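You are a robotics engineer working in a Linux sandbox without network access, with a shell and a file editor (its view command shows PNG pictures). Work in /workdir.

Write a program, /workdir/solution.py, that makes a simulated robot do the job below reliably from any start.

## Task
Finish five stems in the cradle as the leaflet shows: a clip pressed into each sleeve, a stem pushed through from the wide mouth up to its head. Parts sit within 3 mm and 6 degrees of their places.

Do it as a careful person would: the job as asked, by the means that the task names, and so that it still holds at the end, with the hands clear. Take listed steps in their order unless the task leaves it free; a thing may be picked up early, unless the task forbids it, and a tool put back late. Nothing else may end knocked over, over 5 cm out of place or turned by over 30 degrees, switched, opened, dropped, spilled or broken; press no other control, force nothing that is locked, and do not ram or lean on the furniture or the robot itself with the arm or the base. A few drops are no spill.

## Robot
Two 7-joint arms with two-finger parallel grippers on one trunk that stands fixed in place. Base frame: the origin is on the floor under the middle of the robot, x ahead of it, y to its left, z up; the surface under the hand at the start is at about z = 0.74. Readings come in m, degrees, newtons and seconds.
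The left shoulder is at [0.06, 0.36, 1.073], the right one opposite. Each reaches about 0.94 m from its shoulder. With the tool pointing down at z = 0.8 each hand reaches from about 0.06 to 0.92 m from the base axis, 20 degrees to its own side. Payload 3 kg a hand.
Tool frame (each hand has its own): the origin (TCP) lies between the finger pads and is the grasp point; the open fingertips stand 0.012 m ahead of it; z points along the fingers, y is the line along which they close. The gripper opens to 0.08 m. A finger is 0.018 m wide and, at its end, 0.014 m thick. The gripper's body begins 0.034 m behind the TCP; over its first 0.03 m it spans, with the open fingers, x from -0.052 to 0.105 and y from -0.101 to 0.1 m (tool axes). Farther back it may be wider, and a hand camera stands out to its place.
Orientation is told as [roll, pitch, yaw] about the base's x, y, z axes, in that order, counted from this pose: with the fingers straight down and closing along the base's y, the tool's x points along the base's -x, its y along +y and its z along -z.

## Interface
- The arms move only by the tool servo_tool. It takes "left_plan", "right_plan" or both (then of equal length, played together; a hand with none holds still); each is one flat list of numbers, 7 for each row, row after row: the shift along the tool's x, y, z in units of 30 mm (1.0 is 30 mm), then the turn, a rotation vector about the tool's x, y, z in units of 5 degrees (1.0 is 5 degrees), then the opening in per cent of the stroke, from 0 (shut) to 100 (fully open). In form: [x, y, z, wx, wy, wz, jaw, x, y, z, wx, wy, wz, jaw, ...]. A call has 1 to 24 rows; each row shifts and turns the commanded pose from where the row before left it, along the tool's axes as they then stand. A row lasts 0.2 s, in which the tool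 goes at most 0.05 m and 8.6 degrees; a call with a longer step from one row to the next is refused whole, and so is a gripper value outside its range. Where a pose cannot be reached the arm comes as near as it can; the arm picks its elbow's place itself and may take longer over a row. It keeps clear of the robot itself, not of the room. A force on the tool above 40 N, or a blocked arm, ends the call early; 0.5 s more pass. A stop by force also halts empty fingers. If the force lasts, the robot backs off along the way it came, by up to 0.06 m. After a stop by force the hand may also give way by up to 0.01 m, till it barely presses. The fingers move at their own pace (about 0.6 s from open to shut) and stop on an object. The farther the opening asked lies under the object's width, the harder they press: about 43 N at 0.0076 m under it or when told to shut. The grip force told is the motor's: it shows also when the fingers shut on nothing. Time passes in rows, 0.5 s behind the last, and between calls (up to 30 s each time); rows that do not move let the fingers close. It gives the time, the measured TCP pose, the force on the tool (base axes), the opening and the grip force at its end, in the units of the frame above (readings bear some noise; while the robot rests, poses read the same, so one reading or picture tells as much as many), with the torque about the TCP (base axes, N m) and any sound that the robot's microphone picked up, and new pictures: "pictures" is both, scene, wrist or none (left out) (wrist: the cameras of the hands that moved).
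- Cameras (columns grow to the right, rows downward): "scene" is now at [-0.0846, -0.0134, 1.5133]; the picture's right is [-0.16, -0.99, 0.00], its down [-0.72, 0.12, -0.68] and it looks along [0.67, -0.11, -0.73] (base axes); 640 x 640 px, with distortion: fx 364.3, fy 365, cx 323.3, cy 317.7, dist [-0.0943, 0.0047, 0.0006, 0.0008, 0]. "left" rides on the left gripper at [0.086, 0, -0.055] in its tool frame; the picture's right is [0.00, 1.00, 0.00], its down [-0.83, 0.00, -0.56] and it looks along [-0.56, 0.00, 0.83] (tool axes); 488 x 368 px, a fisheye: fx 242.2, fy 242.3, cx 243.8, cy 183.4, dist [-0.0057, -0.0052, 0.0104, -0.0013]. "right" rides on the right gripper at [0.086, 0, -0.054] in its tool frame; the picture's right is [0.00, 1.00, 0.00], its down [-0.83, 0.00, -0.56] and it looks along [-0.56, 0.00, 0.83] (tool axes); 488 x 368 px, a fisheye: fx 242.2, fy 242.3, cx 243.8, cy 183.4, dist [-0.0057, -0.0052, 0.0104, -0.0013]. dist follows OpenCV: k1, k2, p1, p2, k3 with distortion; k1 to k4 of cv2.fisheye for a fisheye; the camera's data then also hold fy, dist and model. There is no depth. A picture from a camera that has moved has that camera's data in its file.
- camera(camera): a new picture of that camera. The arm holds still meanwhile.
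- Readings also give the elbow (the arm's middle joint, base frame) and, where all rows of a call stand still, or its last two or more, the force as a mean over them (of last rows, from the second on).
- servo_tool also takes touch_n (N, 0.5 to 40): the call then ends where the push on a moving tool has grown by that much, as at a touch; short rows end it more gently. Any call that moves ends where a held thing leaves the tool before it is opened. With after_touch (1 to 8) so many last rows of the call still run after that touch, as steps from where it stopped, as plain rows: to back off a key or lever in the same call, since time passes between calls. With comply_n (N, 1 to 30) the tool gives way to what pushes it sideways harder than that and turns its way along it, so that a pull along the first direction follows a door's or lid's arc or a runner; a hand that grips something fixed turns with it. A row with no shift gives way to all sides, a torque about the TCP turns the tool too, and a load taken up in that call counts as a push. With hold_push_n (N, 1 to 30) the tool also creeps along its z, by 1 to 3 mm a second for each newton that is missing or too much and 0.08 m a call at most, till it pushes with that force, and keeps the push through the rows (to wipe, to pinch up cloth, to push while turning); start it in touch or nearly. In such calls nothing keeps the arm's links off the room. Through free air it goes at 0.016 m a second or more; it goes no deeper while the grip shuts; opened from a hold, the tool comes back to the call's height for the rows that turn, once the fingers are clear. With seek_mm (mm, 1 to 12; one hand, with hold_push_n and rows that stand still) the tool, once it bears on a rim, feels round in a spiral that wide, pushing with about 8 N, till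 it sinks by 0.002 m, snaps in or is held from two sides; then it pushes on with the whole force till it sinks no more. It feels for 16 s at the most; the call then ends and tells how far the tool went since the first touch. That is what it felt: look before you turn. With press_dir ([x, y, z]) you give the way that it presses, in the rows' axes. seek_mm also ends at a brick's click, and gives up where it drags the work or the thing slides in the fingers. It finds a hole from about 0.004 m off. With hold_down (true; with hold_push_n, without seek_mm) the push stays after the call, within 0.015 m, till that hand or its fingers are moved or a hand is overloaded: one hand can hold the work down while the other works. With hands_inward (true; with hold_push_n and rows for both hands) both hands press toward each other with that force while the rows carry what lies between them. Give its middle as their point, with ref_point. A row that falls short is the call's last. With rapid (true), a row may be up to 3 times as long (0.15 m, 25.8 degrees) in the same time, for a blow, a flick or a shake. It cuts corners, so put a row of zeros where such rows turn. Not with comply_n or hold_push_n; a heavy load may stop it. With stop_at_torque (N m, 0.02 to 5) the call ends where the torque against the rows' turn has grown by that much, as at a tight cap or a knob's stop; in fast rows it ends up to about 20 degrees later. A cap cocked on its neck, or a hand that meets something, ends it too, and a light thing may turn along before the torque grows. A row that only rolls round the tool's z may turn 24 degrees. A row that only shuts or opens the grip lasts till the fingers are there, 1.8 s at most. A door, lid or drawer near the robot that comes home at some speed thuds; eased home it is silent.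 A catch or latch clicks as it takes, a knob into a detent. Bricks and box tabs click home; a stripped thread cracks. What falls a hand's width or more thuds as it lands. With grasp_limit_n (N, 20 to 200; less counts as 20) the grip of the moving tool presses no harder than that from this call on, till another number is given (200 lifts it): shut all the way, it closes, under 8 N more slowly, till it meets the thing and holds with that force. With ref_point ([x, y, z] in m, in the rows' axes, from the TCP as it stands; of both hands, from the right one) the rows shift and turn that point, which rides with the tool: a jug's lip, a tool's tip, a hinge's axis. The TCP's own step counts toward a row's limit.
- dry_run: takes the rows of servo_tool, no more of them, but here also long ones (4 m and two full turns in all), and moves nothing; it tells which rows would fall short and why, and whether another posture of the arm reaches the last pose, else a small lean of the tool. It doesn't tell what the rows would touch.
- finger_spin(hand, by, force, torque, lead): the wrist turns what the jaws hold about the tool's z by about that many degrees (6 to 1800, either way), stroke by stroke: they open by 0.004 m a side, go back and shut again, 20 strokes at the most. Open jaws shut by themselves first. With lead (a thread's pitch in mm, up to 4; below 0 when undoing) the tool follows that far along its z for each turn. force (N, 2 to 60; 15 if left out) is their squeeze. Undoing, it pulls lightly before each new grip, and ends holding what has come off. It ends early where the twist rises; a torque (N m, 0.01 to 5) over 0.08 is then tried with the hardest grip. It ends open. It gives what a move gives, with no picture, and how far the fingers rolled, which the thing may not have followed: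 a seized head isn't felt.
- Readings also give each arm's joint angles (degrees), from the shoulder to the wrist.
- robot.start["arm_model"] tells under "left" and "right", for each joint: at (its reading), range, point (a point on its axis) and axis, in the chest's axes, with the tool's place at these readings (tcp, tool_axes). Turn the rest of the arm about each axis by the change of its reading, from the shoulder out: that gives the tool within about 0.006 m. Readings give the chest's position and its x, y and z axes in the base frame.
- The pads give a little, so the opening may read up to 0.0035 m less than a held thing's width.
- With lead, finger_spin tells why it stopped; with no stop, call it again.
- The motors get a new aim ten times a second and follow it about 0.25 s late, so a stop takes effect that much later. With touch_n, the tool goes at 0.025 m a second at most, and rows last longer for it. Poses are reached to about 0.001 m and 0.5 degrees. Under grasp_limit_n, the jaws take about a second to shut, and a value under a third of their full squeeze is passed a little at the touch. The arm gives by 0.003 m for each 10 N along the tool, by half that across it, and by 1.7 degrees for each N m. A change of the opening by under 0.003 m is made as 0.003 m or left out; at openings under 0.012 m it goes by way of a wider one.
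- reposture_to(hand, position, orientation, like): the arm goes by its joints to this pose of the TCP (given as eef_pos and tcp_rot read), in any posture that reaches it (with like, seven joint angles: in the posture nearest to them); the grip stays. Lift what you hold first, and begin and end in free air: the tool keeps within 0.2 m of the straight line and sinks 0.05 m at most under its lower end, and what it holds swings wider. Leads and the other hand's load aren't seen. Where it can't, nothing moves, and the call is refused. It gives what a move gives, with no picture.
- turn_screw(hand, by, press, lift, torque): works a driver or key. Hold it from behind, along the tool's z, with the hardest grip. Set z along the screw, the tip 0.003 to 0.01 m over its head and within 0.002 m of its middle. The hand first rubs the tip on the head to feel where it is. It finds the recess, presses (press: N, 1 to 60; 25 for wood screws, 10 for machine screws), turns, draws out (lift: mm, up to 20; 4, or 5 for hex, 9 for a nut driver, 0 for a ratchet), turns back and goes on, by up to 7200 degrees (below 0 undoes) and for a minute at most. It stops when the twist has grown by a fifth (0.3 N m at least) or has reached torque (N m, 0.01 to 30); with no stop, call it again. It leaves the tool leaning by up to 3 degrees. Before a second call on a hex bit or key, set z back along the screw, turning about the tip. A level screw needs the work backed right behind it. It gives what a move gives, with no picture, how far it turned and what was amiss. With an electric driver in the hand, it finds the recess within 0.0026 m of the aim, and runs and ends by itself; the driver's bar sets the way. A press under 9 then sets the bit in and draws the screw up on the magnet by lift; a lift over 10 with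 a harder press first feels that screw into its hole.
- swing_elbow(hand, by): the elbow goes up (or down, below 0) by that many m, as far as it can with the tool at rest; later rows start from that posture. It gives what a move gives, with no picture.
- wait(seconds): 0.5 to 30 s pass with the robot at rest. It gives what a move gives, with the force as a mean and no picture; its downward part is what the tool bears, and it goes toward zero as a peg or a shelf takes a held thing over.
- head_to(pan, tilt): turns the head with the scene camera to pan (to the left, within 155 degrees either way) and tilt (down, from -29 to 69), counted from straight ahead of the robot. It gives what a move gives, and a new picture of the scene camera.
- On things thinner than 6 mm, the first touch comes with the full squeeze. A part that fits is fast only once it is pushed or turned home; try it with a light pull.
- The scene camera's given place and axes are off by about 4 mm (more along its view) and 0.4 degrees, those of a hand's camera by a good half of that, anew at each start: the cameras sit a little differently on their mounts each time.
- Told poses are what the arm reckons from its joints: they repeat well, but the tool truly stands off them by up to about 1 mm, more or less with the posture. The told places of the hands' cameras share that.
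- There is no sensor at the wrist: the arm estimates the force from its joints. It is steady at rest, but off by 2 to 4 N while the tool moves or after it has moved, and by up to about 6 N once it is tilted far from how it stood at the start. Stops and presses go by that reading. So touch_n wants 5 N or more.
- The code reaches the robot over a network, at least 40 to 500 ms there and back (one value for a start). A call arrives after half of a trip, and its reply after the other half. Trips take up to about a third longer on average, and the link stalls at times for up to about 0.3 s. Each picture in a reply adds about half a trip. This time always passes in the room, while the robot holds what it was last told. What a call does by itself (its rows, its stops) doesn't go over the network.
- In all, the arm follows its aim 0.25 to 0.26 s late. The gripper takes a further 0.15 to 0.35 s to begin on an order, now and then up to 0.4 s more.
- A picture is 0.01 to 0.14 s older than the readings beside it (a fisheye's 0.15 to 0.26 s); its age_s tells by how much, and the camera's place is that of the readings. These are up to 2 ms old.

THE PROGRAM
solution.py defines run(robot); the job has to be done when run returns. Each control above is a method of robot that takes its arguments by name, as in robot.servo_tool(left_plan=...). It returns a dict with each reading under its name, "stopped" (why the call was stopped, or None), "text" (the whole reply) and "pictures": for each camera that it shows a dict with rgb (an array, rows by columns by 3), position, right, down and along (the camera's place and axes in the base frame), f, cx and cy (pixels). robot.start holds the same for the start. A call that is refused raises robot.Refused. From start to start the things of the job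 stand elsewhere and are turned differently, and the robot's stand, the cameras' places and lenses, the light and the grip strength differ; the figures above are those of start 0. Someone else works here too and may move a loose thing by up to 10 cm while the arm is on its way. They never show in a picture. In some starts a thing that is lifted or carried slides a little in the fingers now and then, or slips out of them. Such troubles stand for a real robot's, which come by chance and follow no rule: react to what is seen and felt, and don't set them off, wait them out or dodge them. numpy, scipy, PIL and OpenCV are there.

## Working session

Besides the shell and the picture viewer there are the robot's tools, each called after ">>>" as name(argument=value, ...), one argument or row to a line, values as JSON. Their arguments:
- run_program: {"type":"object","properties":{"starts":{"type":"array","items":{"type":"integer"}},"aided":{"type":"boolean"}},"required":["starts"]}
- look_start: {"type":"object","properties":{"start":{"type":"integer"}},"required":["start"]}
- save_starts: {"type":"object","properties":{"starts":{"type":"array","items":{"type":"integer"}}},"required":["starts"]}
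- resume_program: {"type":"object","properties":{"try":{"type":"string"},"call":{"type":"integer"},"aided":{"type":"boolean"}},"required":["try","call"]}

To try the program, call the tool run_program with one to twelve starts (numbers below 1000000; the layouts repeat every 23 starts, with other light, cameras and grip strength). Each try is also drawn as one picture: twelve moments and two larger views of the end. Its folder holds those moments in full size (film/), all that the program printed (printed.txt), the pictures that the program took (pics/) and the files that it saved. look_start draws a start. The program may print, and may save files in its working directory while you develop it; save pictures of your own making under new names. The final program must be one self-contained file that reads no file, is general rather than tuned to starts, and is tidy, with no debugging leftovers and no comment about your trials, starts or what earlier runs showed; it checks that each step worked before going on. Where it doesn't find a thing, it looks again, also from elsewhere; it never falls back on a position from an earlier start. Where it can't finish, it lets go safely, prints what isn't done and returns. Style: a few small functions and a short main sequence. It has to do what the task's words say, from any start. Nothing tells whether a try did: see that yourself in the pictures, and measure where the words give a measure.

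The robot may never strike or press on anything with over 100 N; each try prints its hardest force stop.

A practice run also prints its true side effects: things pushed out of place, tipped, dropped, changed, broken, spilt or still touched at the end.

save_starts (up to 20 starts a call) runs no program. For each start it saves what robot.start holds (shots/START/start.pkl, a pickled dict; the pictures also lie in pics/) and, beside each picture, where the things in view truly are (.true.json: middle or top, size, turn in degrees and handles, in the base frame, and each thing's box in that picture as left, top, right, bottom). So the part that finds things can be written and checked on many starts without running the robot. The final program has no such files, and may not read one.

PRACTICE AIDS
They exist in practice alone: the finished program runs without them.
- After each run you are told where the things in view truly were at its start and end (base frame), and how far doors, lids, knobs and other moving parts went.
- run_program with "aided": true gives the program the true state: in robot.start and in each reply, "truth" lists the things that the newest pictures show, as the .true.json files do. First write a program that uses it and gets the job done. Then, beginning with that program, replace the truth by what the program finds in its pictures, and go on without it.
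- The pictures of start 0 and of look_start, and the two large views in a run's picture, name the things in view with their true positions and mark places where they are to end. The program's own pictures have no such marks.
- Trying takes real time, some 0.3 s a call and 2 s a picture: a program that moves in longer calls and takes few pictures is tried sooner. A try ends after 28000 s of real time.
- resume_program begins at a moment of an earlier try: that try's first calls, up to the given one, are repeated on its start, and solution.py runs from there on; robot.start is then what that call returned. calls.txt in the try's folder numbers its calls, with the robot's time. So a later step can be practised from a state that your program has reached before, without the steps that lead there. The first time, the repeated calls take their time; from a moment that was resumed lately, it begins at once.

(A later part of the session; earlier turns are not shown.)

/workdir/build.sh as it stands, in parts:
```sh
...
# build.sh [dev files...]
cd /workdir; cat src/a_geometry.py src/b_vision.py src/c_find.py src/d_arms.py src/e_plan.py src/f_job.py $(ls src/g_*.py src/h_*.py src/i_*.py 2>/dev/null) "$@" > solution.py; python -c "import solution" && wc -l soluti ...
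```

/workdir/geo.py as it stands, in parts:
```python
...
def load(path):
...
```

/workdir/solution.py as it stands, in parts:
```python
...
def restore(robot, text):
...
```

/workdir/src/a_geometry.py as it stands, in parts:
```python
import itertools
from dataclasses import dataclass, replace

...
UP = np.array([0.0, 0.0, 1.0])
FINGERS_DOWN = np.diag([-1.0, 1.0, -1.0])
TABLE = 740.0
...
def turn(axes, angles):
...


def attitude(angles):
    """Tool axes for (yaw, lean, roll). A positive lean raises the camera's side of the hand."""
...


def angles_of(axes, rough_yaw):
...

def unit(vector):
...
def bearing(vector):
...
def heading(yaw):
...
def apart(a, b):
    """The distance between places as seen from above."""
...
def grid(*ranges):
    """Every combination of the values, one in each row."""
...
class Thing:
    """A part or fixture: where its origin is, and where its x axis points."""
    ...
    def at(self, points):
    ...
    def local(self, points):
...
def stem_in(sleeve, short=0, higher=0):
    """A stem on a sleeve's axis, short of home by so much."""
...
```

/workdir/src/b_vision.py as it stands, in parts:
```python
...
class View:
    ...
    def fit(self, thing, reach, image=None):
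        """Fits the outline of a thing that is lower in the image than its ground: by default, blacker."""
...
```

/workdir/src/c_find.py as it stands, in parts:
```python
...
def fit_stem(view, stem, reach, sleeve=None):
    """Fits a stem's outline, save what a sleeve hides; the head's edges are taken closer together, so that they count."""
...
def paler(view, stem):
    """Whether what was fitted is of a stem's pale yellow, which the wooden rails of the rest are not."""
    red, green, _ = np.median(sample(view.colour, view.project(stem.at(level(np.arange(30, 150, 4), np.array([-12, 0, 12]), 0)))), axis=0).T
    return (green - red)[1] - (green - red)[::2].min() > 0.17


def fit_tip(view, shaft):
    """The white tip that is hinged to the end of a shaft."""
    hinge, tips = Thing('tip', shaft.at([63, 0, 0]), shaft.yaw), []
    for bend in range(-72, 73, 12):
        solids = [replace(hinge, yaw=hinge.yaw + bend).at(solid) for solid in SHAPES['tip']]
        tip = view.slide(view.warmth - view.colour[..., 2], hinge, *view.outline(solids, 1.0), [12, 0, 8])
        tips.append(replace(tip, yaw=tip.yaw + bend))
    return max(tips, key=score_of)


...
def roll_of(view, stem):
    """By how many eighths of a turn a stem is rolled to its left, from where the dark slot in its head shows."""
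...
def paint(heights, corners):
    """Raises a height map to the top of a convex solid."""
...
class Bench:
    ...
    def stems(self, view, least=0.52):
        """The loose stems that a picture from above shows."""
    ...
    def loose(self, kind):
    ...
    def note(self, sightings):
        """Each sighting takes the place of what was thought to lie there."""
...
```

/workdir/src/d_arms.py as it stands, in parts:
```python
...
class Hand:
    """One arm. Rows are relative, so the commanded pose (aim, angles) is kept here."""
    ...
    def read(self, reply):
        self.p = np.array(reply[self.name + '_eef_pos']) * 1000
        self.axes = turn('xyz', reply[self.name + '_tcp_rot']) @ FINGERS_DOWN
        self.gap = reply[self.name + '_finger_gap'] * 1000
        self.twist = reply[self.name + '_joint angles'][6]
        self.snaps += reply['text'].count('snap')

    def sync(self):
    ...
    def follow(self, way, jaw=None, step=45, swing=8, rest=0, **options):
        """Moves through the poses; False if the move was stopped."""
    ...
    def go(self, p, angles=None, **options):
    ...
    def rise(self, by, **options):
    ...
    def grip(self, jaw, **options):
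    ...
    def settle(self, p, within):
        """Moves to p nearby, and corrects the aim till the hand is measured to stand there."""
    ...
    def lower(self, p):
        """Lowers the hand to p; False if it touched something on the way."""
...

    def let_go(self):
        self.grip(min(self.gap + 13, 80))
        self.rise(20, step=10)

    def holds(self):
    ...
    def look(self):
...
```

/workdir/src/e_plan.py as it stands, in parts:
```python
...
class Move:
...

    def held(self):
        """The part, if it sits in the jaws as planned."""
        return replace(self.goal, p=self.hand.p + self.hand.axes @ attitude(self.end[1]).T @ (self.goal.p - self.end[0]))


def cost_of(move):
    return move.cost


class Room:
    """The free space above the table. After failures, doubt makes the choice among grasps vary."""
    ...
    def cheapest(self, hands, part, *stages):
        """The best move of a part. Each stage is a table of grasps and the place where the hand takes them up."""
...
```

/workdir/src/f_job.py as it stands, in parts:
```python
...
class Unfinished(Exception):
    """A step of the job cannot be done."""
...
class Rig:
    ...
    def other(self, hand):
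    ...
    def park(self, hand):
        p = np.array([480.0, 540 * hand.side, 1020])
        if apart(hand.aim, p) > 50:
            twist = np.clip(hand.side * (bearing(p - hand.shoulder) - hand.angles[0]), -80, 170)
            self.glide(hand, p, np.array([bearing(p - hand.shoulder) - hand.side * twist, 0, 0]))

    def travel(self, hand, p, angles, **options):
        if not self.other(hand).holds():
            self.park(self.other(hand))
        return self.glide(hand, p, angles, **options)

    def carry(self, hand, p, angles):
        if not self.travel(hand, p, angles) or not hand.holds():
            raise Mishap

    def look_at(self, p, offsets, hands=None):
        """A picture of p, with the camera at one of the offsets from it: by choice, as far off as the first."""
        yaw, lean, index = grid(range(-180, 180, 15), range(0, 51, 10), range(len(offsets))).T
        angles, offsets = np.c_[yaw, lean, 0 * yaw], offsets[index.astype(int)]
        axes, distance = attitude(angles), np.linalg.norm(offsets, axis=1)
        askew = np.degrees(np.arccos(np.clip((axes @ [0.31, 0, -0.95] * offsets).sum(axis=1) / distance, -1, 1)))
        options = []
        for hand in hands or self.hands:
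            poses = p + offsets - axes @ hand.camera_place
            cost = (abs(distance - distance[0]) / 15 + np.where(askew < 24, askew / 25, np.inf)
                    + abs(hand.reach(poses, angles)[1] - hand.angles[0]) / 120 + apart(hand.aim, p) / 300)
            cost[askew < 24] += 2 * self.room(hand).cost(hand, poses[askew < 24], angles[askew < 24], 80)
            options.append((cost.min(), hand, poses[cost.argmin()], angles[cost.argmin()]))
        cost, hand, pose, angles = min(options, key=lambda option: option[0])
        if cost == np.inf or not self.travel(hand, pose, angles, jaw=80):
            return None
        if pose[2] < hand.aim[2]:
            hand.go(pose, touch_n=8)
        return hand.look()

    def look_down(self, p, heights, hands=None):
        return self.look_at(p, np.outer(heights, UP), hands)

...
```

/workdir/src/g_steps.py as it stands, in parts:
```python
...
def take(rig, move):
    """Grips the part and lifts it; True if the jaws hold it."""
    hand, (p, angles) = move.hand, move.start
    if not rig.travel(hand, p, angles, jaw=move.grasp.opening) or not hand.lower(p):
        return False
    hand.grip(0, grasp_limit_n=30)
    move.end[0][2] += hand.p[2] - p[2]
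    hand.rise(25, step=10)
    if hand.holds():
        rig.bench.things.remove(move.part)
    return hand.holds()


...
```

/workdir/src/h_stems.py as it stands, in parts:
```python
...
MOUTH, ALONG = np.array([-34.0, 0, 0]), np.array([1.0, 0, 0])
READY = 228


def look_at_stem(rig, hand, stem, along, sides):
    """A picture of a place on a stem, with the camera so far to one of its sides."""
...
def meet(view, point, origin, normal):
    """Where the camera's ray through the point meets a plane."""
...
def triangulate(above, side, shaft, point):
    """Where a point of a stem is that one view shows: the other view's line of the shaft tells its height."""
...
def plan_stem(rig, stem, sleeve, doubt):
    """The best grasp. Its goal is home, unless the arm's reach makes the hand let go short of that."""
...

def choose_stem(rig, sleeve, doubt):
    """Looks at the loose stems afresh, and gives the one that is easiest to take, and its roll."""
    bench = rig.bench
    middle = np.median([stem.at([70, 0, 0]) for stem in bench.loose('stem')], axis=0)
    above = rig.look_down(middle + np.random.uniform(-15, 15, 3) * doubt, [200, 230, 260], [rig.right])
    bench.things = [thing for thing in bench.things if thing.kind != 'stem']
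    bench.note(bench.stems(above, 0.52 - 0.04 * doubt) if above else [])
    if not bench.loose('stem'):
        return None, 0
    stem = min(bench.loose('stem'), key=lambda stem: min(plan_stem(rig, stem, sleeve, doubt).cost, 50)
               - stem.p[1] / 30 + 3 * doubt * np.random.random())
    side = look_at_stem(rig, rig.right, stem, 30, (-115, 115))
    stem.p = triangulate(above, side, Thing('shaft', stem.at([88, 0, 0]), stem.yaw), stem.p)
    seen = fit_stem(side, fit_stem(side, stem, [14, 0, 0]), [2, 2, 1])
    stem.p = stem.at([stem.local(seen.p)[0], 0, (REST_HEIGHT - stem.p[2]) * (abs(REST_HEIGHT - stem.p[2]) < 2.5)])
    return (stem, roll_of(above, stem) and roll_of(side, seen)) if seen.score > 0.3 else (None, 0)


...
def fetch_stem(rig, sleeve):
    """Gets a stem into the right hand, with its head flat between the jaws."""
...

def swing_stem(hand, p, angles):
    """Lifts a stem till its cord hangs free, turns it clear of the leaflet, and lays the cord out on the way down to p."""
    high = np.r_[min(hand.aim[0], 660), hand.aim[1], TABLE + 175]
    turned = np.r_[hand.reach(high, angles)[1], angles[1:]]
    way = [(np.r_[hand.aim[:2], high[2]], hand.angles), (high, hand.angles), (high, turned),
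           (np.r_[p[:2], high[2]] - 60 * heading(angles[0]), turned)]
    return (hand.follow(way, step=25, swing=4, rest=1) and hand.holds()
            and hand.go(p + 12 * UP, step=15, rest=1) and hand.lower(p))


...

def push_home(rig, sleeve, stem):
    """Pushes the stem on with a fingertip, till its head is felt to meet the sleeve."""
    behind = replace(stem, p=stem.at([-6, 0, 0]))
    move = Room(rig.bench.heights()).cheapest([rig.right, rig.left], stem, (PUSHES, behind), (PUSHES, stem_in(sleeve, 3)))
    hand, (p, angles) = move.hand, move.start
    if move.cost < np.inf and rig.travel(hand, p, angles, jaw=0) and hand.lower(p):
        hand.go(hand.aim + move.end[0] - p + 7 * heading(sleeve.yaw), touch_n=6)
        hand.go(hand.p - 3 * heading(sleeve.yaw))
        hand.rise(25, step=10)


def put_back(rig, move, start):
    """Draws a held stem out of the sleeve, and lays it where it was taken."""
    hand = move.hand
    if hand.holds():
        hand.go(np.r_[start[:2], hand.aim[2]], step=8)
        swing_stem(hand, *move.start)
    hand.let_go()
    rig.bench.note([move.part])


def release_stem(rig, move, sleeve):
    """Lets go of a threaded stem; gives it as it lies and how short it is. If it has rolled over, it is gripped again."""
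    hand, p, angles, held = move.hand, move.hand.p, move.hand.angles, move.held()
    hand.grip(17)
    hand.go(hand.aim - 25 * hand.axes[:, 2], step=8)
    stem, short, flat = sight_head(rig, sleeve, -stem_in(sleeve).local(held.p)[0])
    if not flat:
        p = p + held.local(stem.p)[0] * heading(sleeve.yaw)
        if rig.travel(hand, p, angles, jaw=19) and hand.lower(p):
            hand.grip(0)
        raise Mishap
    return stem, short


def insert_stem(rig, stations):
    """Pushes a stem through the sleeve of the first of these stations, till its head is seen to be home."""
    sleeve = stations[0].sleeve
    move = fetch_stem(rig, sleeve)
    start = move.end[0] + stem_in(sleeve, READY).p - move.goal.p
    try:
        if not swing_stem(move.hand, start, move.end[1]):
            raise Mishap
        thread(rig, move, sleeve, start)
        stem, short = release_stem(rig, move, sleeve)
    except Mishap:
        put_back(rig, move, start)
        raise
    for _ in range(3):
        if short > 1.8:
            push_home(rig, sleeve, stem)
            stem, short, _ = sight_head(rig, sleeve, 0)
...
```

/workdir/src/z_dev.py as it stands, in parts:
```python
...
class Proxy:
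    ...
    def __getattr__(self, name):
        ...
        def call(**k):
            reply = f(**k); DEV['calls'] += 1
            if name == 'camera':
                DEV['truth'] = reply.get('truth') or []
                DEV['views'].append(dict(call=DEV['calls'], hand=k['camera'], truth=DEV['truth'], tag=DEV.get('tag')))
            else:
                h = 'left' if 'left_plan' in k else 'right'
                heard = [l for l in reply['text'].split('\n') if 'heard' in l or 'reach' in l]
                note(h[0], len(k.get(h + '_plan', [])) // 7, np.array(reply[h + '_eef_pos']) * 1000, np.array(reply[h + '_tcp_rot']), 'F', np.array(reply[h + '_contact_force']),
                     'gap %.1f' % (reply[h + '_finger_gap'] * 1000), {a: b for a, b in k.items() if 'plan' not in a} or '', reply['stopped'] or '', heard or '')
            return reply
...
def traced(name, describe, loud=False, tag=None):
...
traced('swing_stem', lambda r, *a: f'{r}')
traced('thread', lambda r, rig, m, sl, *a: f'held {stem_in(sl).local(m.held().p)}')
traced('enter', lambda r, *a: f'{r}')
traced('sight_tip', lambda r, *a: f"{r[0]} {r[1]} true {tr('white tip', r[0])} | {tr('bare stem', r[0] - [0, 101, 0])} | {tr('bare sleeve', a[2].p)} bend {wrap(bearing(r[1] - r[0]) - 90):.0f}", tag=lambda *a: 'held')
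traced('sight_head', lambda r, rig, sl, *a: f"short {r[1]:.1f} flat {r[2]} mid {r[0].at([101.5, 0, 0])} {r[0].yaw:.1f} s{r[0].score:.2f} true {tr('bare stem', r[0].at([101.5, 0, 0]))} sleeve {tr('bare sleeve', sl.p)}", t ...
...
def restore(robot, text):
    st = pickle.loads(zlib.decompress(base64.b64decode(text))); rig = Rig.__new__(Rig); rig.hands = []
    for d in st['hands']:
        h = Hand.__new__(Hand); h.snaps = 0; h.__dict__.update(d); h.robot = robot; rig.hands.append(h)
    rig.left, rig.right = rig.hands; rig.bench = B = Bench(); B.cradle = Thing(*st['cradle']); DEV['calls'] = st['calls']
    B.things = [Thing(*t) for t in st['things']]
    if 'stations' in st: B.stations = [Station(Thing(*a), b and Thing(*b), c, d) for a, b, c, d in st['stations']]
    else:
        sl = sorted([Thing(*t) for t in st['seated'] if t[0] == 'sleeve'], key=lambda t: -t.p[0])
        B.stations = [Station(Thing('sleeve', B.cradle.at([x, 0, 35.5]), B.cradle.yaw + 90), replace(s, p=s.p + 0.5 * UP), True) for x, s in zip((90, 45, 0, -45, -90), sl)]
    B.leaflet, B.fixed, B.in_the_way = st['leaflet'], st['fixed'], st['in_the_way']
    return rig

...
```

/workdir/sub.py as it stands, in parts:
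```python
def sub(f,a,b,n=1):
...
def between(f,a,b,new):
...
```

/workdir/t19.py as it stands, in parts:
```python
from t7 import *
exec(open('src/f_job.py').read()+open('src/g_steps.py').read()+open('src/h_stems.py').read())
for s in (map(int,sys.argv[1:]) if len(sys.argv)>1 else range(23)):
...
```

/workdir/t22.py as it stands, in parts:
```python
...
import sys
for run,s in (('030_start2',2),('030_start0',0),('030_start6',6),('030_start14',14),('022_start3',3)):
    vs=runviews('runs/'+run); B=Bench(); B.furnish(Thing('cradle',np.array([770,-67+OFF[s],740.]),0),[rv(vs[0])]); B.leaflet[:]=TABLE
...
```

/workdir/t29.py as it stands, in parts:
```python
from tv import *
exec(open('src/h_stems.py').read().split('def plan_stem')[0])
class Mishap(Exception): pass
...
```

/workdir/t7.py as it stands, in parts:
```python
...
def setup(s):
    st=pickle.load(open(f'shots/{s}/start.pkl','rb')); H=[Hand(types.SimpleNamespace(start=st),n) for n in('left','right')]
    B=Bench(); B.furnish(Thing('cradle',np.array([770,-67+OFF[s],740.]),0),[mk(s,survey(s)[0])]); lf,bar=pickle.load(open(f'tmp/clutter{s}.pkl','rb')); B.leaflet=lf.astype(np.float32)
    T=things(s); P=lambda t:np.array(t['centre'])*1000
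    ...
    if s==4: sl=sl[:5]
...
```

View /workdir/start0/pics/000_scene.png

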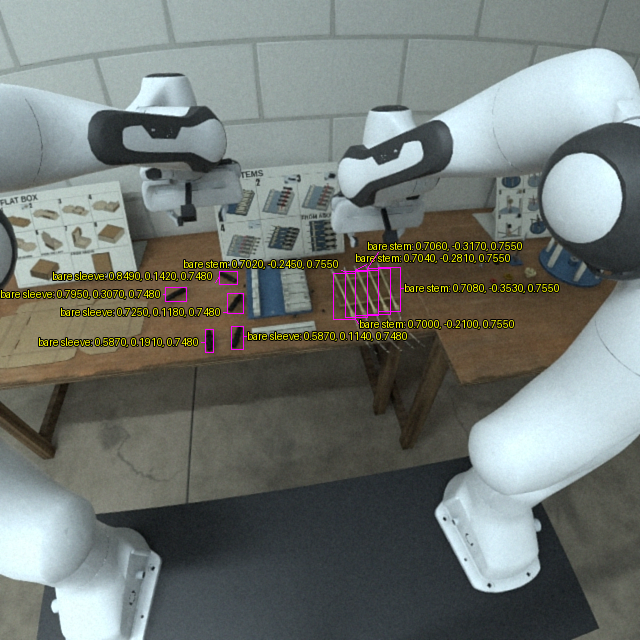

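View /workdir/runs/036_start14/film.png

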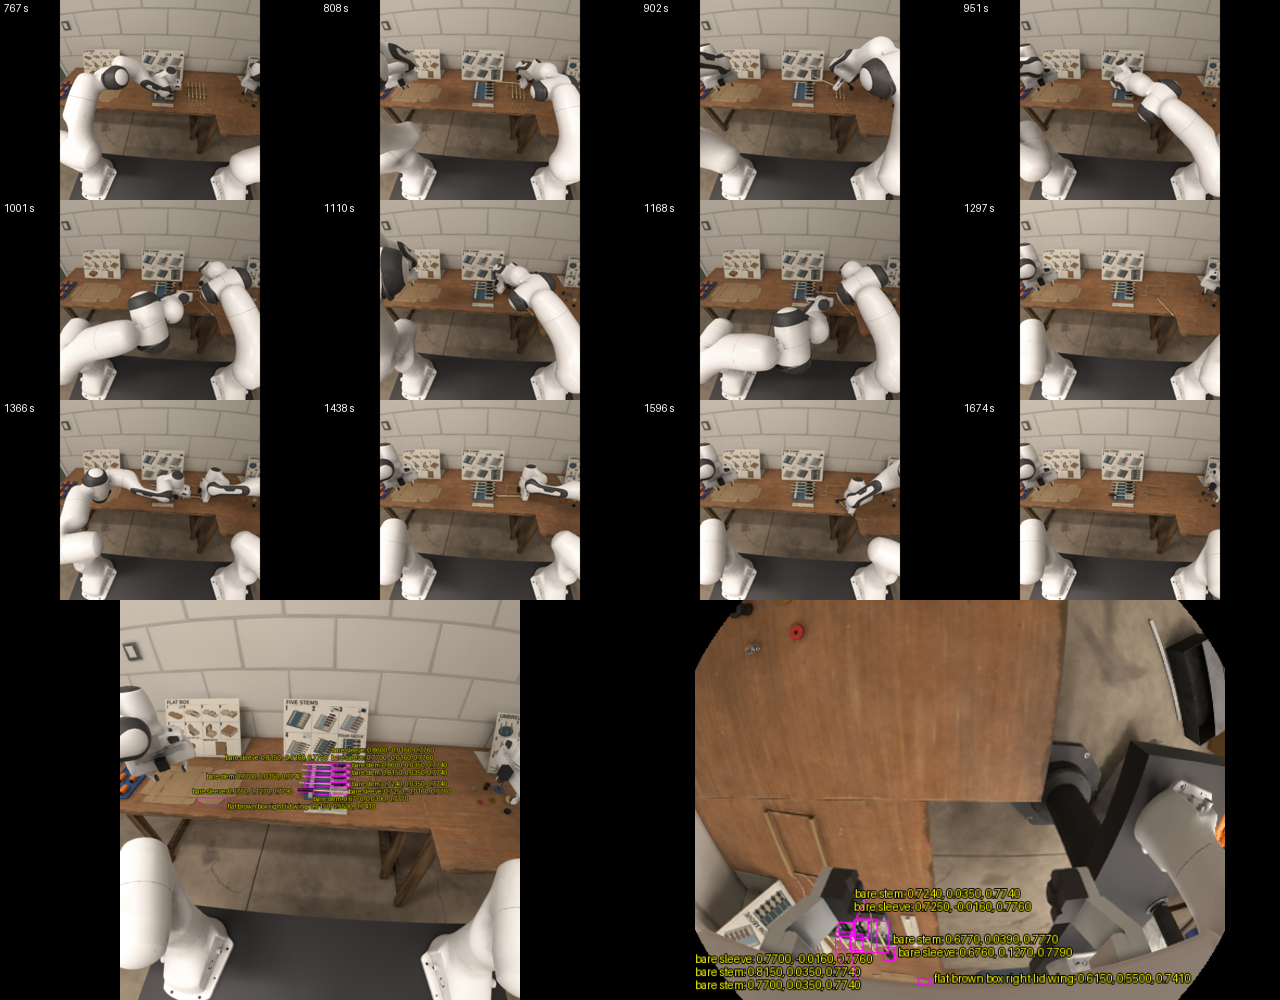

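```bash
cd /workdir && sed -n '1,75p' runs/036*/notes.txt | cut -c1-200; echo ...; grep -n "^\[9[3-5]" runs/036*/notes.txt | cut -c1-220
```

```text
[468] l 20 [ 477.6  540.2 1017.4] [   0.1    0.  -146.9] F [ 1.   0.  -2.6] gap 23.5   
[469] r 14 [ 705.5 -236.3  873.6] [  0.2  19.8 150.1] F [-0.4  0.3  0.2] gap 80.0   
[470] r 2 [ 705.5 -236.6  873.8] [  0.2  19.8 150.1] F [-0.5  0.3  0.1] gap 80.0   
[472] r 10 [ 698.  -226.2  835.1] [  0.1  -0.1 105.2] F [-0.2 -0.6  0.3] gap 80.0   
[473] r 2 [ 698.  -226.   835.2] [  0.1  -0.1 105.2] F [-0.1 -0.5  0.3] gap 80.0   
[474] ## choose_stem n4 mid [ 797.8 -196.9  755. ] -2.3 s0.56 rolled 0 true [ 797 -199  755] y-2 t0 | [ 794 -234  755] y-4 t0 | [ 791 -270  755] y-5 t0 | [ 787 -306  755] y-6 t0 | [ 784 -341  755] y-8
[475] r 17 [ 694.1 -191.8  816.2] [  0.2 -20.1  -2.3] F [-0.4 -0.2  0.1] gap 17.3   
[476] r 2 [ 694.6 -193.2  816.1] [  0.1 -20.1  -2.2] F [-1.3  0.6 -0.2] gap 17.3   
[477] r 1 [ 694.6 -192.8  772.5] [  0.1 -20.1  -2.2] F [ 0.3 -0.2  1.1] gap 17.3 {'touch_n': 6}  
[478] r 1 [ 694.4 -192.8  764.1] [  0.1 -20.1  -2.2] F [-0.3  0.3  0.9] gap 17.3 {'touch_n': 6}  
[479] r 1 [ 694.4 -192.9  764. ] [  0.1 -20.1  -2.2] F [0.  0.4 0.9] gap 10.9 {'grasp_limit_n': 30}  
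[480] r 3 [ 694.3 -193.1  788.7] [  0.1 -20.   -2.2] F [ 0.3 -0.1 -0.6] gap 10.9   
[480] ## take True gap 10.9 8s
[480] ## fetch_stem 4.1 [ 90.2 -20.  -12. ] short -0 20s
[481] r 24 [ 659.8 -192.5  914.9] [ -8.5 -19.7  62.4] F [1.1 0.2 0.6] gap 10.9   
[482] r 20 [ 858.5 -355.2  915. ] [-12.7 -19.6  94.4] F [-1.3 -0.6  1.1] gap 10.9   
[483] r 10 [ 858.2 -295.   797.1] [-12.8 -19.6  94.4] F [ 0.3 -1.   1.6] gap 10.9   
[484] r 2 [ 858.3 -294.9  796.3] [-12.7 -19.6  94.4] F [ 0.1 -0.5  1.3] gap 10.9   
[485] r 2 [ 858.4 -296.1  797.3] [-12.7 -19.6  94.4] F [ 0.3 -0.9  0.6] gap 10.9   
[486] r 1 [ 858.5 -296.   793.5] [-12.8 -19.6  94.4] F [-0.8 -0.3  2. ] gap 10.9 {'touch_n': 6}  
[487] r 1 [ 858.6 -296.7  784.3] [-12.8 -19.6  94.4] F [0.7 0.5 0.7] gap 10.9 {'touch_n': 6}  
[487] ## swing_stem True 24s
[488] l 23 [799.5 -78.4 829.5] [ -0.1  20.2 165.3] F [ 1.6 -1.5  0. ] gap 80.0   
[489] l 2 [799.6 -78.2 829.8] [ -0.1  20.3 165.3] F [ 1.6 -1.4  0.1] gap 80.0   
[491] l 8 [731.6 -95.2 816.6] [   0.    50.2 -179.6] F [ 0.4 -2.3 -2.6] gap 80.0   
[492] l 1 [731.9 -95.4 810.7] [   0.    50.2 -179.7] F [-1.4 -1.6 -0.4] gap 80.0 {'touch_n': 8}  
[493] l 2 [731.8 -95.6 809.1] [   0.    50.2 -179.7] F [-1.  -2.6 -0.6] gap 80.0   
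[495] l 22 [ 477.   540.  1018.4] [   0.3    0.3 -146.5] F [ 0.9 -0.1 -0.9] gap 80.0   
[495] ## sight_tip [862.9 -90.7 775. ] [864.2 -68.7 775.3] true [ 888. -317.  755.] bend 8.0 ax [0.0, 0.0, 1.0] | [ 862. -193.  776.] y89.0 t13 z[0.77, 0.782] | [860. -18. 776.] y90.0 t0 z[0.767, 0.78
[496] r 3 [ 857.2 -285.3  783.8] [-12.7 -19.6  95.4] F [-0.3 -1.   0.5] gap 10.8   
[497] r 2 [ 857.5 -286.7  783.8] [-12.7 -19.6  95.4] F [-0.7 -0.3  1.1] gap 10.8   
[498] r 19 [ 857.5 -254.3  784.5] [-12.7 -19.6  95.4] F [ 0.4 -0.1  0.5] gap 10.8 {'touch_n': 7} stopped in row 15 (right hand): the force on the tool changed by as much as was asked; the commanded po
[498] ## enter False 29s
[499] r 7 [ 858.8 -295.4  783.7] [-12.7 -19.6  95.4] F [0.2 0.1 1.7] gap 10.8   
[500] l 23 [802.  -76.9 830.9] [  0.1  20.5 165.5] F [ 1.5 -0.3  0.6] gap 80.0   
[501] l 2 [801.9 -76.8 830.3] [  0.1  20.5 165.5] F [ 0.4  0.4 -1.4] gap 80.0   
[503] l 8 [733.7 -94.1 816.8] [   0.2   50.5 -179.7] F [-1.8 -0.6 -1.1] gap 80.0   
[504] l 1 [733.5 -94.  810. ] [   0.2   50.5 -179.6] F [-2.  -1.2 -0.8] gap 80.0 {'touch_n': 8}  
[505] l 2 [733.4 -94.1 810.1] [   0.2   50.5 -179.7] F [-2.  -1.  -0.5] gap 80.0   
[507] l 22 [ 477.1  539.6 1019. ] [   0.3    0.4 -146.2] F [ 1.8  0.5 -0.8] gap 80.0   
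[507] ## sight_tip [856.4 -87.5 778.9] [857.4 -66.1 779.2] true [ 888. -317.  755.] bend 8.0 ax [0.0, 0.0, 1.0] | [ 858. -193.  778.] y91.0 t12 z[0.77, 0.786] | [859. -20. 777.] y89.0 t2 z[0.767, 0.78
[508] r 2 [ 856.3 -288.7  784.3] [-12.8 -18.8  94.5] F [ 0.5 -1.6  0.3] gap 10.8   
[509] r 20 [ 858.4 -233.5  784.2] [-12.7 -18.8  94.5] F [ 0.7 -1.9  1.1] gap 10.8 {'touch_n': 7}  
[509] ## enter True 27s
[510] r 4 [857.  -79.4 783.8] [-12.8 -18.8  94.6] F [ 0.6 -1.7  1.2] gap 10.8 {'touch_n': 7}  
[511] r 2 [857.8 -80.8 784.7] [-12.7 -18.8  94.5] F [-1.  -0.3  1.9] gap 10.8   
[512] r 2 [857.9 -79.4 784.6] [-12.7 -18.8  94.5] F [ 0.1 -0.3  1. ] gap 10.8   
[513] r 1 [858.5 -67.9 785. ] [-12.6 -18.6  94.5] F [ 0.1 -1.2  1.4] gap 10.8 {'touch_n': 7} stopped in row 1 (right hand): the force on the tool changed by as much as was asked; the commanded pose no
[513] ## thread held [-0.  -0.8  0.7] 73s
[514] r 1 [858.5 -67.9 785. ] [-12.6 -18.7  94.5] F [0.1 0.  1.6] gap 16.8   
[515] r 4 [853.  -76.1 807.4] [-12.6 -18.7  94.5] F [-0.5 -0.9 -0.1] gap 16.8   
[516] r 13 [805.1 -19.7 816. ] [  0.   19.8 150. ] F [ 0.2 -0.3 -1.1] gap 80.0   
[517] r 1 [805.1 -19.5 814.8] [ -0.1  19.8 149.9] F [ 0.  -0.1 -0.8] gap 80.0 {'touch_n': 8}  
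[518] r 2 [805.1 -19.5 814.9] [ -0.1  19.8 149.9] F [ 0.2 -0.2 -0.9] gap 80.0   
[519] ## sight_head short 1.1 flat True mid [859.6  35.7 775.5] 90.5 s0.58 true [860.  35. 774.] y90.0 t0 z[0.77, 0.778] sleeve [860. -16. 776.] y90.0 t0 z[0.767, 0.784] 4s
[519] ## insert_stem done 123s
[520] r 10 [ 704.7 -233.6  874.9] [  0.   20.1 150.1] F [-0.1  0.2 -0.7] gap 80.0   
[521] r 2 [ 704.9 -233.7  874.6] [  0.1  20.1 150.1] F [-0.1  0.1 -0.8] gap 80.0   
[523] r 12 [ 714.7 -256.   835.4] [ 0.   0.1 89.8] F [-0.2  0.2  1.1] gap 80.0   
[524] r 2 [ 714.7 -256.2  835.6] [ 0.   0.1 89.9] F [-0.2  0.3  1. ] gap 80.0   
[525] ## choose_stem n3 mid [ 794.5 -233.1  755. ] -4.3 s0.63 rolled 0 true [860  35 774] y90 t0 | [ 794 -234  755] y-4 t0 | [ 791 -270  755] y-5 t0 | [ 787 -306  755] y-6 t0 | [ 784 -341  755] y-8 t0
[526] r 16 [ 692.3 -224.9  816.5] [ -0.1 -20.   -4.3] F [-0.3 -0.1  0.7] gap 17.2   
[527] r 2 [ 692.9 -224.8  770.1] [ -0.1 -20.   -4.3] F [-0.3 -0.5  1.7] gap 17.2 {'touch_n': 6}  
[528] r 1 [ 692.4 -225.1  761. ] [ -0.2 -20.   -4.2] F [ 0.2 -0.6  1.6] gap 17.2 {'touch_n': 6}  
[529] r 1 [ 692.4 -225.1  761.1] [ -0.1 -20.   -4.2] F [ 0.3 -0.7  1.4] gap 10.9 {'grasp_limit_n': 30}  
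[530] r 3 [ 692.5 -225.2  785.4] [ -0.2 -20.   -4.2] F [-0.1  0.3 -0.2] gap 10.9   
[530] ## take True gap 10.9 7s
[530] ## fetch_stem 1.9 [ 90.4 -20.    0. ] short -0 16s
[531] r 24 [ 660.5 -225.1  914.8] [ -0.1 -20.1  58.6] F [-0.5  0.8  1. ] gap 10.9   
[532] r 18 [ 817.9 -356.4  914.8] [  0.  -20.2  90.1] F [ 0.2 -0.8  1.2] gap 10.9   
[533] r 11 [ 817.1 -295.7  793.1] [ -0.1 -19.8  90.6] F [-0.6 -1.   1.6] gap 10.9   
[534] r 1 [ 817.1 -295.6  790.5] [  0.  -19.8  90.6] F [-0.1 -0.1  2.4] gap 10.9 {'touch_n': 6}  
[535] r 1 [ 817.1 -295.3  781.9] [ -0.1 -19.8  90.6] F [ 0.5 -0.7  2. ] gap 10.9 {'touch_n': 6}  
[536] r 2 [ 817.5 -296.5  782. ] [ -0.1 -19.8  90.6] F [ 0.2 -0.5  1.1] gap 10.9   
[536] ## swing_stem True 17s
...
488:[930] r 17 [ 511.9 -373.9  814.4] [-0.3 -0.3 31.5] F [ 1.4 -0.3  0.4] gap 17.0   
489:[931] r 2 [ 511.7 -373.9  760.9] [-0.3 -0.3 31.4] F [ 1.6 -0.2  2.6] gap 17.0 {'touch_n': 6}  
490:[932] r 2 [ 511.5 -374.   762. ] [-0.3 -0.3 31.4] F [0.6 0.1 1.8] gap 17.0   
491:[933] r 1 [ 511.7 -374.1  752.8] [-0.2 -0.3 31.4] F [ 1.9 -0.3  1.4] gap 17.0 {'touch_n': 6}  
492:[934] r 1 [ 511.6 -374.   752.7] [-0.2 -0.3 31.4] F [1.9 0.  1.6] gap 10.9 {'grasp_limit_n': 30}  
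493:[935] r 3 [ 511.9 -374.1  777.4] [-0.2 -0.3 31.4] F [ 0.7 -0.2 -0.7] gap 10.9   
494:[935] ## take True gap 10.9 6s
495:[935] ## fetch_stem 2.4 [90.2  0.   0. ] short -0 39s
496:[936] r 24 [ 559.7 -368.5  914.9] [-0.1 -0.2 90.2] F [ 0.7 -0.3  1.5] gap 10.9   
497:[937] r 6 [ 679.9 -354.5  914.9] [-0.1 -0.1 90.2] F [-0.3 -1.3  0.3] gap 10.9   
498:[938] r 10 [ 680.2 -293.9  797.4] [-0.1 -0.1 90.2] F [ 1.3 -0.6  0.8] gap 10.9   
499:[939] r 1 [ 680.4 -294.2  794.2] [-0.1 -0.2 90.2] F [ 1.6 -0.5  2. ] gap 10.9 {'touch_n': 6}  
500:[940] r 1 [ 680.6 -294.2  785.1] [-0.1 -0.1 90.2] F [0.8 0.  2.1] gap 10.9 {'touch_n': 6}  
501:[940] ## swing_stem True 11s
502:[941] l 21 [625.3 -78.7 833.8] [  0.1  20.2 165.6] F [ 0.5 -0.3 -2.7] gap 80.0   
503:[942] l 2 [625.4 -78.5 833.9] [  0.1  20.2 165.6] F [ 0.4 -0.5 -2.9] gap 80.0   
504:[944] l 7 [558.  -92.2 820.2] [  0.1  50.3 165.8] F [-0.3 -1.4 -3.1] gap 80.0   
505:[945] l 1 [557.7 -92.7 813.6] [  0.1  50.3 165.7] F [-0.2 -2.3 -0.8] gap 80.0 {'touch_n': 8}  
506:[946] l 2 [557.8 -92.5 813.5] [  0.   50.2 165.7] F [-0.2 -2.2 -0.7] gap 80.0   
507:[948] l 21 [ 477.4  541.3 1022. ] [   0.4    0.1 -145.9] F [ 2.   0.7 -1.8] gap 80.0   
508:[948] ## sight_tip [682.6 -92.2 773.8] [686.1 -70.2 773.8] true none | [ 681. -193.  776.] y90.0 t1 z[0.771, 0.781] | [680. -17. 776.] y90.0 t0 z[0.767, 0.784] bend -9 15s
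509:[949] r 3 [ 676.3 -284.   785.9] [-0.1 -0.6 91.2] F [ 1.4 -1.1  0.9] gap 10.9   
510:[950] r 2 [ 675.4 -283.9  784.5] [-0.1 -0.6 91.2] F [ 0.  -0.8  0. ] gap 10.9   
511:[951] r 20 [ 679.3 -229.5  784.8] [-0.1 -0.6 91.2] F [ 1.  -2.1  1.3] gap 10.9 {'touch_n': 7}  
512:[951] ## enter True 22s
513:[952] r 4 [679.6 -78.4 784. ] [-0.1 -0.6 91.1] F [-0.5 -1.3  0.3] gap 10.9 {'touch_n': 7}  
514:[953] r 1 [679.5 -62.1 784. ] [-0.1 -0.6 91.2] F [ 0.7 -0.8  0.7] gap 10.9 {'touch_n': 7}  
515:[953] ## thread held [ 4.4 -0.1 -1. ] 30s
516:[954] r 1 [679.6 -62.3 784.1] [-0.1 -0.6 91.2] F [ 0.6 -0.7  0.8] gap 16.9   
517:[955] r 4 [679.  -62.2 809.4] [-0.1 -0.6 91.2] F [ 1.4 -0.2 -0.4] gap 16.9   
518:[956] r 6 [678.9 -25.  816.1] [ 0.   9.1 90.9] F [1.3 0.6 0.8] gap 80.0   ['right hand out of reach, approached as far as the arm can: row 4 (row 4: joint 1 at its end (1 is at the shoulder); short by 0.014 m and 4.0
519:[957] r 9 [680.  -26.1 817.3] [ 0.   9.3 90.9] F [ 1.6  0.  -0.4] gap 80.0   ['right hand out of reach, approached as far as the arm can: row 3 (row 3: joint 1 at its end (1 is at the shoulder); short by 0.019 m and 
520:[958] r 19 [ 478.2 -538.8 1020.1] [-0.3  0.2 90.9] F [ 1.1 -0.3  0.7] gap 80.0   
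521:[958] ## END bare sleeve [860 -16 776] y90 t0 | [815 -16 776] y90 t0 | [770 -16 776] y90 t0 | [725 -16 776] y91 t0 | [680 -17 776] y90 t0
522:[958] ## END roller clip [860 -14 784] y91 t0 | [815 -14 784] y92 t0 | [770 -14 784] y90 t0 | [725 -14 784] y91 t0 | [680 -15 784] y91 t0
523:[958] ## END bare stem [860  35 774] y90 t0 | [815  35 774] y90 t0 | [770  35 774] y90 t0 | [724  35 774] y91 t0 | [ 681 -193  776] y90 t1
524:[958] ## real 819
```

```bash
cd /workdir && cp -r src tmp/src_before_steady && cat > tmp/edit1.py <<'EOF'
from sub import *
sub('c_find.py', "(green - red)[::2].min() > 0.17", "(green - red)[::2].min() > 0.14")
sub('c_find.py', "for bend in range(-72, 73, 12):", "for bend in range(-84, 85, 12):")

# arms
sub('d_arms.py', """        self.twist = reply[self.name + '_joint angles'][6]
""", """        self.swivel, self.twist = reply[self.name + '_joint angles'][2::4]
""")
sub('d_arms.py', """    def let_go(self):
""", """    def wound_up(self):
        return abs(self.swivel) > 55 and not self.holds()

    def unwind(self):
        \"\"\"Brings the elbow back on top; the hand has to be in free air.\"\"\"
        like = [-self.side * bearing(self.p - self.shoulder), 0, 0, 120, 0, 60, self.twist]
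        orientation = Rotation.from_matrix(self.axes @ FINGERS_DOWN).as_euler('xyz', degrees=True)
        with contextlib.suppress(self.robot.Refused):
            self.read(self.robot.reposture_to(hand=self.name, position=list(self.p / 1000), orientation=list(orientation), like=like))
        self.sync()

    def let_go(self):
""")
sub('a_geometry.py', "import itertools\n", "import contextlib\nimport itertools\n")

between('e_plan.py', "    def held(self):", "def cost_of", '''    def carried(self, point):
        """Where a point on the part's x axis is now, if the part has not slid since the jaws centred it."""
        in_tool = (self.part.at(point) - self.start[0]) @ attitude(self.start[1]) * [1, 0, 1]
        return self.hand.p + self.hand.axes @ in_tool


''')
sub('g_steps.py', """    move.end[0][2] += hand.p[2] - p[2]
""", """    move.start = hand.p, angles_of(hand.axes, angles[0])
    move.end[0][2] += hand.p[2] - p[2]
""")

sub('f_job.py', """np.array([bearing(p - hand.shoulder) - hand.side * twist, 0, 0]))

    def travel(self, hand, p, angles, **options):
        if not self.other(hand).holds():
            self.park(self.other(hand))
""", """np.array([bearing(p - hand.shoulder) - hand.side * twist, 0, 0]))
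        if hand.wound_up() and apart(hand.p, p) < 50:
            hand.unwind()

    def travel(self, hand, p, angles, **options):
        if not self.other(hand).holds():
            self.park(self.other(hand))
        if hand.wound_up():
            self.park(hand)
""")
between('f_job.py', "        cost, hand, pose, angles = min(options", "    def look_down", '''        for cost, hand, pose, angles in sorted(options, key=lambda option: option[0]):
            if cost < np.inf and self.travel(hand, pose, angles, jaw=80):
                if pose[2] < hand.aim[2]:
                    hand.go(pose, touch_n=8)
                return hand.look()
        return None

''')

sub('h_stems.py', """READY = 228
""", """HEAD, HINGE, READY = np.zeros(3), 203 * ALONG, 228
NUDGES = [(0, -1.5), (0, 1.5), (1.5, 0), (-1.5, 0), (0, -3), (0, 3), (2, -2), (-2, -2), (2, 2), (-2, 2)]
""")
between('h_stems.py', "def choose_stem", "    side = look_at_stem(rig, rig.right", '''def choose_stem(rig, sleeve, doubt):
    """Looks at the loose stems afresh, and gives the one that is easiest to take, and its roll."""
    bench = rig.bench
    middles = [stem.at([70, 0, 0]) for stem in bench.loose('stem')]
    middle = min(middles, key=lambda middle: apart(middles, middle).sum())
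    above = rig.look_down(middle + np.random.uniform(-15, 15, 3) * doubt, [200, 230, 260], [rig.right])
    seen = bench.stems(above, 0.52 - 0.04 * doubt) if above else []
    bench.things = [thing for thing in bench.things if thing.kind != 'stem' or apart(thing.at([70, 0, 0]), middle) > 110]
    bench.note(seen)
    seen = [stem for stem in seen if stem in bench.things]
    if not seen:
        return None, 0
    stem = min(seen, key=lambda stem: min(plan_stem(rig, stem, sleeve, doubt).cost, 50) - stem.p[1] / 30 + 3 * doubt * np.random.random())
''')
between('h_stems.py', "def swing_stem", "def push_home", '''def swing_stem(rig, p, angles):
    """Lifts the held stem till its cord hangs free, turns it about its limp tip, and trails the cord out on the way down to p."""
    hand, forward = rig.right, heading(angles[0])
    pivot = np.array([rig.bench.cradle.p[0] + 30, p[1] + 33 * forward[1], TABLE + 175])
    turned = np.r_[hand.reach(p, angles)[1], angles[1:]]
    way = [(np.r_[hand.aim[:2], pivot[2]], hand.angles)]
    way += [(pivot - HINGE[0] * heading(between[0]), between) for between in np.linspace(hand.angles, turned, 7)]
    way += [(p - behind * forward + above * UP, turned) for behind, above in ((170, 80), (45, 14), (0, 12))]
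    return hand.follow(way, step=25, swing=5.5, rest=1) and hand.holds() and hand.lower(p)


def sight_tip(rig, move, sleeve):
    """Looks at the stem that is held ready with the other hand's camera: its tip's hinge and end, as they stand to the sleeve."""
    ready = stem_in(sleeve, READY)
    above, side = [look_at_stem(rig, rig.left, ready, 200, sides) for sides in ((0, -20, 20), (-115, 115))]
    line = above.fit(Thing('shaft', ready.at([140, 0, 0]), ready.yaw), [0, 15, 5], above.unlike_stem)
    tip, landmark = fit_tip(above, line), above.fit(sleeve, [3, 3, 0])
    hinge, felt = triangulate(above, side, line, tip.p), move.carried(HINGE)
    if min(line.score, tip.score, landmark.score) < 0.3 or np.linalg.norm(hinge - ready.at(HINGE)) > 28:
        raise Mishap
    if abs(hinge[2] - felt[2]) < 3.5:
        hinge = meet(above, tip.p, (hinge + 2 * felt) / 3, UP)
    end = meet(above, tip.at([22, 0, 0]), hinge, turn('ZX', [ready.yaw, move.end[1][2]])[:, 2])
    return hinge + sleeve.p - landmark.p, end + sleeve.p - landmark.p


def steady(rig, sleeve):
    """Holds a sleeve down in its seat with the left hand's fingertip, clear of the right hand's lane."""
    hand, heights = rig.left, rig.bench.heights()
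    paint(heights, sleeve.at(grid((-400, -80), (-130, 130), [400])))
    move = Room(heights).cheapest([hand], sleeve, (PRESSES, replace(sleeve, p=sleeve.at([2, 0, 19]))))
    p, angles = move.start
    if move.cost == np.inf or not rig.travel(hand, p, angles, jaw=0):
        return rig.park(hand)
    if hand.lower(p - 7 * UP):
        hand.rise(-3.5, step=1.5)


def feed(hand, sleeve, to_hand):
    """Feeds the shaft's blunt end through the bore; where it catches, it is tried a little to each side."""
    for aside, higher in [(0, 0)] + NUDGES:
        depth = sleeve.local(hand.p - to_hand)[0]
        if depth < MOUTH[0] - 4 and (aside or higher):
            return False
        if aside or higher:
            hand.go(hand.aim - 4 * heading(sleeve.yaw), step=4)
            hand.settle(sleeve.at([depth - 4, aside, higher]) + to_hand, 0.5)
        if hand.go(sleeve.at([40, aside, higher]) + to_hand + hand.aim - hand.p, step=2.2, touch_n=7):
            return True
    return False


def enter(move, sleeve, hinge, end):
    """Lines the held stem up with the sleeve, leads its hinged tip into the mouth and on through the bore; False if it misses."""
    hand = move.hand
    straighten = Rotation.align_vectors([heading(sleeve.yaw)], [hinge - move.carried(HEAD)])[0].as_matrix()
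    angles, to_hand = angles_of(straighten @ attitude(hand.angles), hand.angles[0]), straighten @ (hand.p - hinge)
    bent = unit(straighten @ (end - hinge)) @ turn('z', sleeve.yaw)
    way = to_hand + sleeve.at(MOUTH - [30 * bent, 18 * bent, 16 * unit(bent + ALONG), 11 * ALONG, 6 * ALONG])
    hand.go(way[0], angles, step=5)
    hand.settle(way[0], 0.6)
    if not hand.follow([(p + hand.aim - hand.p, angles) for p in way[1:]], step=2.5, rest=1, touch_n=7):
        return False
    hand.settle(way[-1], 0.6)
    return feed(hand, sleeve, to_hand)


def thread(rig, move, sleeve, start):
    """Gets the held stem's tip through the sleeve, which the other hand holds meanwhile."""
    for _ in range(3):
        hinge, end = sight_tip(rig, move, sleeve)
        steady(rig, sleeve)
        through = enter(move, sleeve, hinge, end)
        again = not through and move.hand.go(start, step=8, rest=1) and move.hand.holds()
        rig.left.rise(20, step=10)
        if through:
            return rig.park(rig.left)
        if not again:
            break
    raise Mishap


def push_on(move, sleeve):
    """Pushes a threaded stem to its goal. It rides a little low, lest it lift the sleeve off its seat."""
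    hand, forward = move.hand, heading(sleeve.yaw)
    near = move.goal.p - 14 * forward + hand.p - move.carried(HEAD)
    if not hand.go(near + hand.aim - hand.p - 0.5 * UP, touch_n=7) and apart(hand.p, near) > 20:
        raise Mishap
    hand.settle(near, 0.6)
    hand.go(hand.aim + 17 * forward, step=2, touch_n=7)


def sight_head(rig, sleeve, short):
    """The stem that is in a sleeve, how far its head still is from the mouth, and whether it lies flat."""
    for heights in ([120, 150, 190], [190, 230]):
        if view := rig.look_down(stem_in(sleeve, short).at([15, 0, 0]), heights):
            seen, stem = view.fit(sleeve, [3, 3, 2]), stem_in(sleeve, short)
            for reach in ([20, 2, 0], [2, 2, 1]):
                stem = fit_stem(view, stem, reach, seen)
            if min(stem.score, seen.score) > 0.4 and apart(seen.p, sleeve.p) < 3.5:
                return stem, -stem_in(seen).local(stem.p)[0], roll_of(view, stem) == 0
    raise Unfinished('a stem is not seen to lie in its sleeve')


''')
between('h_stems.py', "def put_back", None, '''def put_back(rig, move, start):
    """Draws a held stem out of the sleeve, and lays it where it was taken."""
    hand = move.hand
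    rig.park(rig.left)
    if hand.holds():
        hand.go(np.r_[start[:2], hand.aim[2]], step=8)
        swing_stem(rig, *move.start)
    hand.let_go()
    rig.bench.note([move.part])


def release_stem(rig, move, sleeve):
    """Lets go of a threaded stem; gives it as it lies and how short it is. If it has rolled over, it is gripped again."""
    hand, p, angles, head = move.hand, move.hand.p, move.hand.angles, move.carried(HEAD)
    hand.grip(17)
    hand.go(hand.aim - 25 * hand.axes[:, 2], step=8)
    stem, short, flat = sight_head(rig, sleeve, -stem_in(sleeve).local(head)[0])
    if not flat:
        p = p - stem.local(head)[0] * heading(sleeve.yaw)
        if rig.travel(hand, p, angles, jaw=19) and hand.lower(p):
            hand.grip(0)
        raise Mishap
    return stem, short


def insert_stem(rig, stations):
    """Pushes a stem through the sleeve of the first of these stations, till its head is seen to be home."""
    sleeve = stations[0].sleeve
    move = fetch_stem(rig, sleeve)
    start = move.end[0] + stem_in(sleeve, READY).p - move.goal.p
    try:
        if not swing_stem(rig, start, move.end[1]):
            raise Mishap
        thread(rig, move, sleeve, start)
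        push_on(move, sleeve)
        stem, short = release_stem(rig, move, sleeve)
    except Mishap:
        put_back(rig, move, start)
        raise
    for _ in range(3):
        if short > 1.8:
            push_home(rig, sleeve, stem)
            stem, short, _ = sight_head(rig, sleeve, 0)
    if short > 2.5:
        raise Unfinished('a stem does not go home')
    stations[0].stem = True
''')

# dev
sub('z_dev.py', """traced('thread', lambda r, rig, m, sl, *a: f'held {stem_in(sl).local(m.held().p)}')""",
 """traced('thread', lambda r, rig, m, sl, *a: f'head {stem_in(sl).local(m.carried(HEAD))}')
traced('push_on', lambda r, m, sl, *a: f'head {stem_in(sl).local(m.carried(HEAD))}')
traced('steady', lambda r, rig, sl: f'{rig.left.p} {rig.left.angles}')
traced('feed', lambda r, hand, sl, to: f'{r} {sl.local(hand.p - to)}')
traced('triangulate', lambda r, *a: f'{r}')""")
sub('z_dev.py', """f"{r[0]} {r[1]} true""", """f"{r[0]} {r[1]} felt {a[1].carried(HINGE)} head {a[1].carried(HEAD)} true""")
sub('z_dev.py', """h = 'left' if 'left_plan' in k else 'right'""", """h = k.get('hand') or ('left' if 'left_plan' in k else 'right')""")
sub('z_dev.py', """'gap %.1f' % (reply[h + '_finger_gap'] * 1000),""", """'gap %.1f' % (reply[h + '_finger_gap'] * 1000), 'J', np.array(reply[h + '_joint angles']).round().astype(int),""")
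sub('z_dev.py', """h = Hand.__new__(Hand); h.snaps = 0;""", """h = Hand.__new__(Hand); h.snaps = 0; h.swivel = 0;""")
EOF
python tmp/edit1.py 2>&1 || PYTHONPATH=. python tmp/edit1.py; ./build.sh src/z_dev.py tmp/cp.py
python - <<'EOF'
import pickle
st=pickle.load(open('/workdir/shots/0/start.pkl','rb'))
print(st['arm_model']['right']['range'], st['arm_model']['left']['range'])
EOF
```

```text
1578 solution.py
[[-164.0, 164.0], [-99.0, 99.0], [-164.0, 164.0], [6.0, 174.0], [-164.0, 164.0], [-33.0, 179.0], [-209.0, 119.0]] [[-164.0, 164.0], [-99.0, 99.0], [-164.0, 164.0], [6.0, 174.0], [-164.0, 164.0], [-33.0, 179.0], [-209.0, 119.0]]
```

```bash
cd /workdir && cat > t30.py <<'EOF'
import solution as S, pickle, types, numpy as np, glob
from solution import *
for run,cp in (('030_start14',467),('030_start0',408),('030_start6',435)):
    s=int(run.split('start')[1])
    robot=types.SimpleNamespace(start=pickle.load(open(f'shots/{s}/start.pkl','rb')))
    rig=restore(robot,open(f'runs/{run}/cp_{cp}.txt').read())
    for st in rig.bench.stations:
        sleeve=st.sleeve
        heights=rig.bench.heights()
        paint(heights, sleeve.at(grid((-400, -80), (-130, 130), [400])))
        move = Room(heights).cheapest([rig.left], sleeve, (PRESSES, replace(sleeve, p=sleeve.at([2, 0, 19]))))
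        print(run,sleeve.p,round(move.cost,1),move.start)
        st.stem=True
EOF
python t30.py
```

```text
030_start14 [859.4 -16.8 775.5] 4.5 (array([864.4,  -3.9, 811.1]), array([150.2,  40. ,  -8. ]))
030_start14 [815.3 -18.  775.5] 3.4 (array([825.5, -21.2, 811.7]), array([-89.6, -15. ,  16. ]))
030_start14 [769.8 -18.4 775.5] 0.8 (array([769.8, -21.7, 808.3]), array([-89.8, -15. ,   0. ]))
030_start14 [725.5 -18.4 775.5] 0.0 (array([725.5, -16.4, 806.5]), array([-89.8,   0. ,   0. ]))
030_start14 [679.2 -18.4 775.5] 0.0 (array([679.2, -16.4, 806.5]), array([-89.8,   0. ,   0. ]))
030_start0 [861.6 -65.6 775.5] inf (array([850.9, -63.7, 809.9]), array([-89.6,   0. , -16. ]))
030_start0 [813.8 -63.  775.5] 4.2 (array([817.6, -51.7, 809.3]), array([151.7,  40. ,   0. ]))
030_start0 [769.6 -64.7 775.5] 0.8 (array([771. , -67.8, 808.3]), array([-74.3, -15. ,   0. ]))
030_start0 [724.5 -64.7 775.5] 0.0 (array([724.4, -62.7, 806.5]), array([-89.6,   0. ,   0. ]))
030_start0 [681.  -65.6 775.5] 0.0 (array([681. , -63.6, 806.5]), array([-89.2,   0. ,   0. ]))
030_start6 [860.6  35.3 775.5] inf (array([849.9,  37.3, 809.9]), array([-89.9,   0. , -16. ]))
030_start6 [814.9  35.1 775.5] 0.8 (array([816.3,  31.9, 808.3]), array([-75.3, -15. ,   0. ]))
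030_start6 [770.5  34.9 775.5] 0.0 (array([770.5,  36.9, 806.5]), array([-90.3,   0. ,   0. ]))
030_start6 [724.2  37.1 775.5] 0.0 (array([724.2,  39.1, 806.5]), array([-88.8,   0. ,   0. ]))
030_start6 [681.1  35.3 775.5] 0.0 (array([681.2,  37.3, 806.5]), array([-91.1,   0. ,   0. ]))
```

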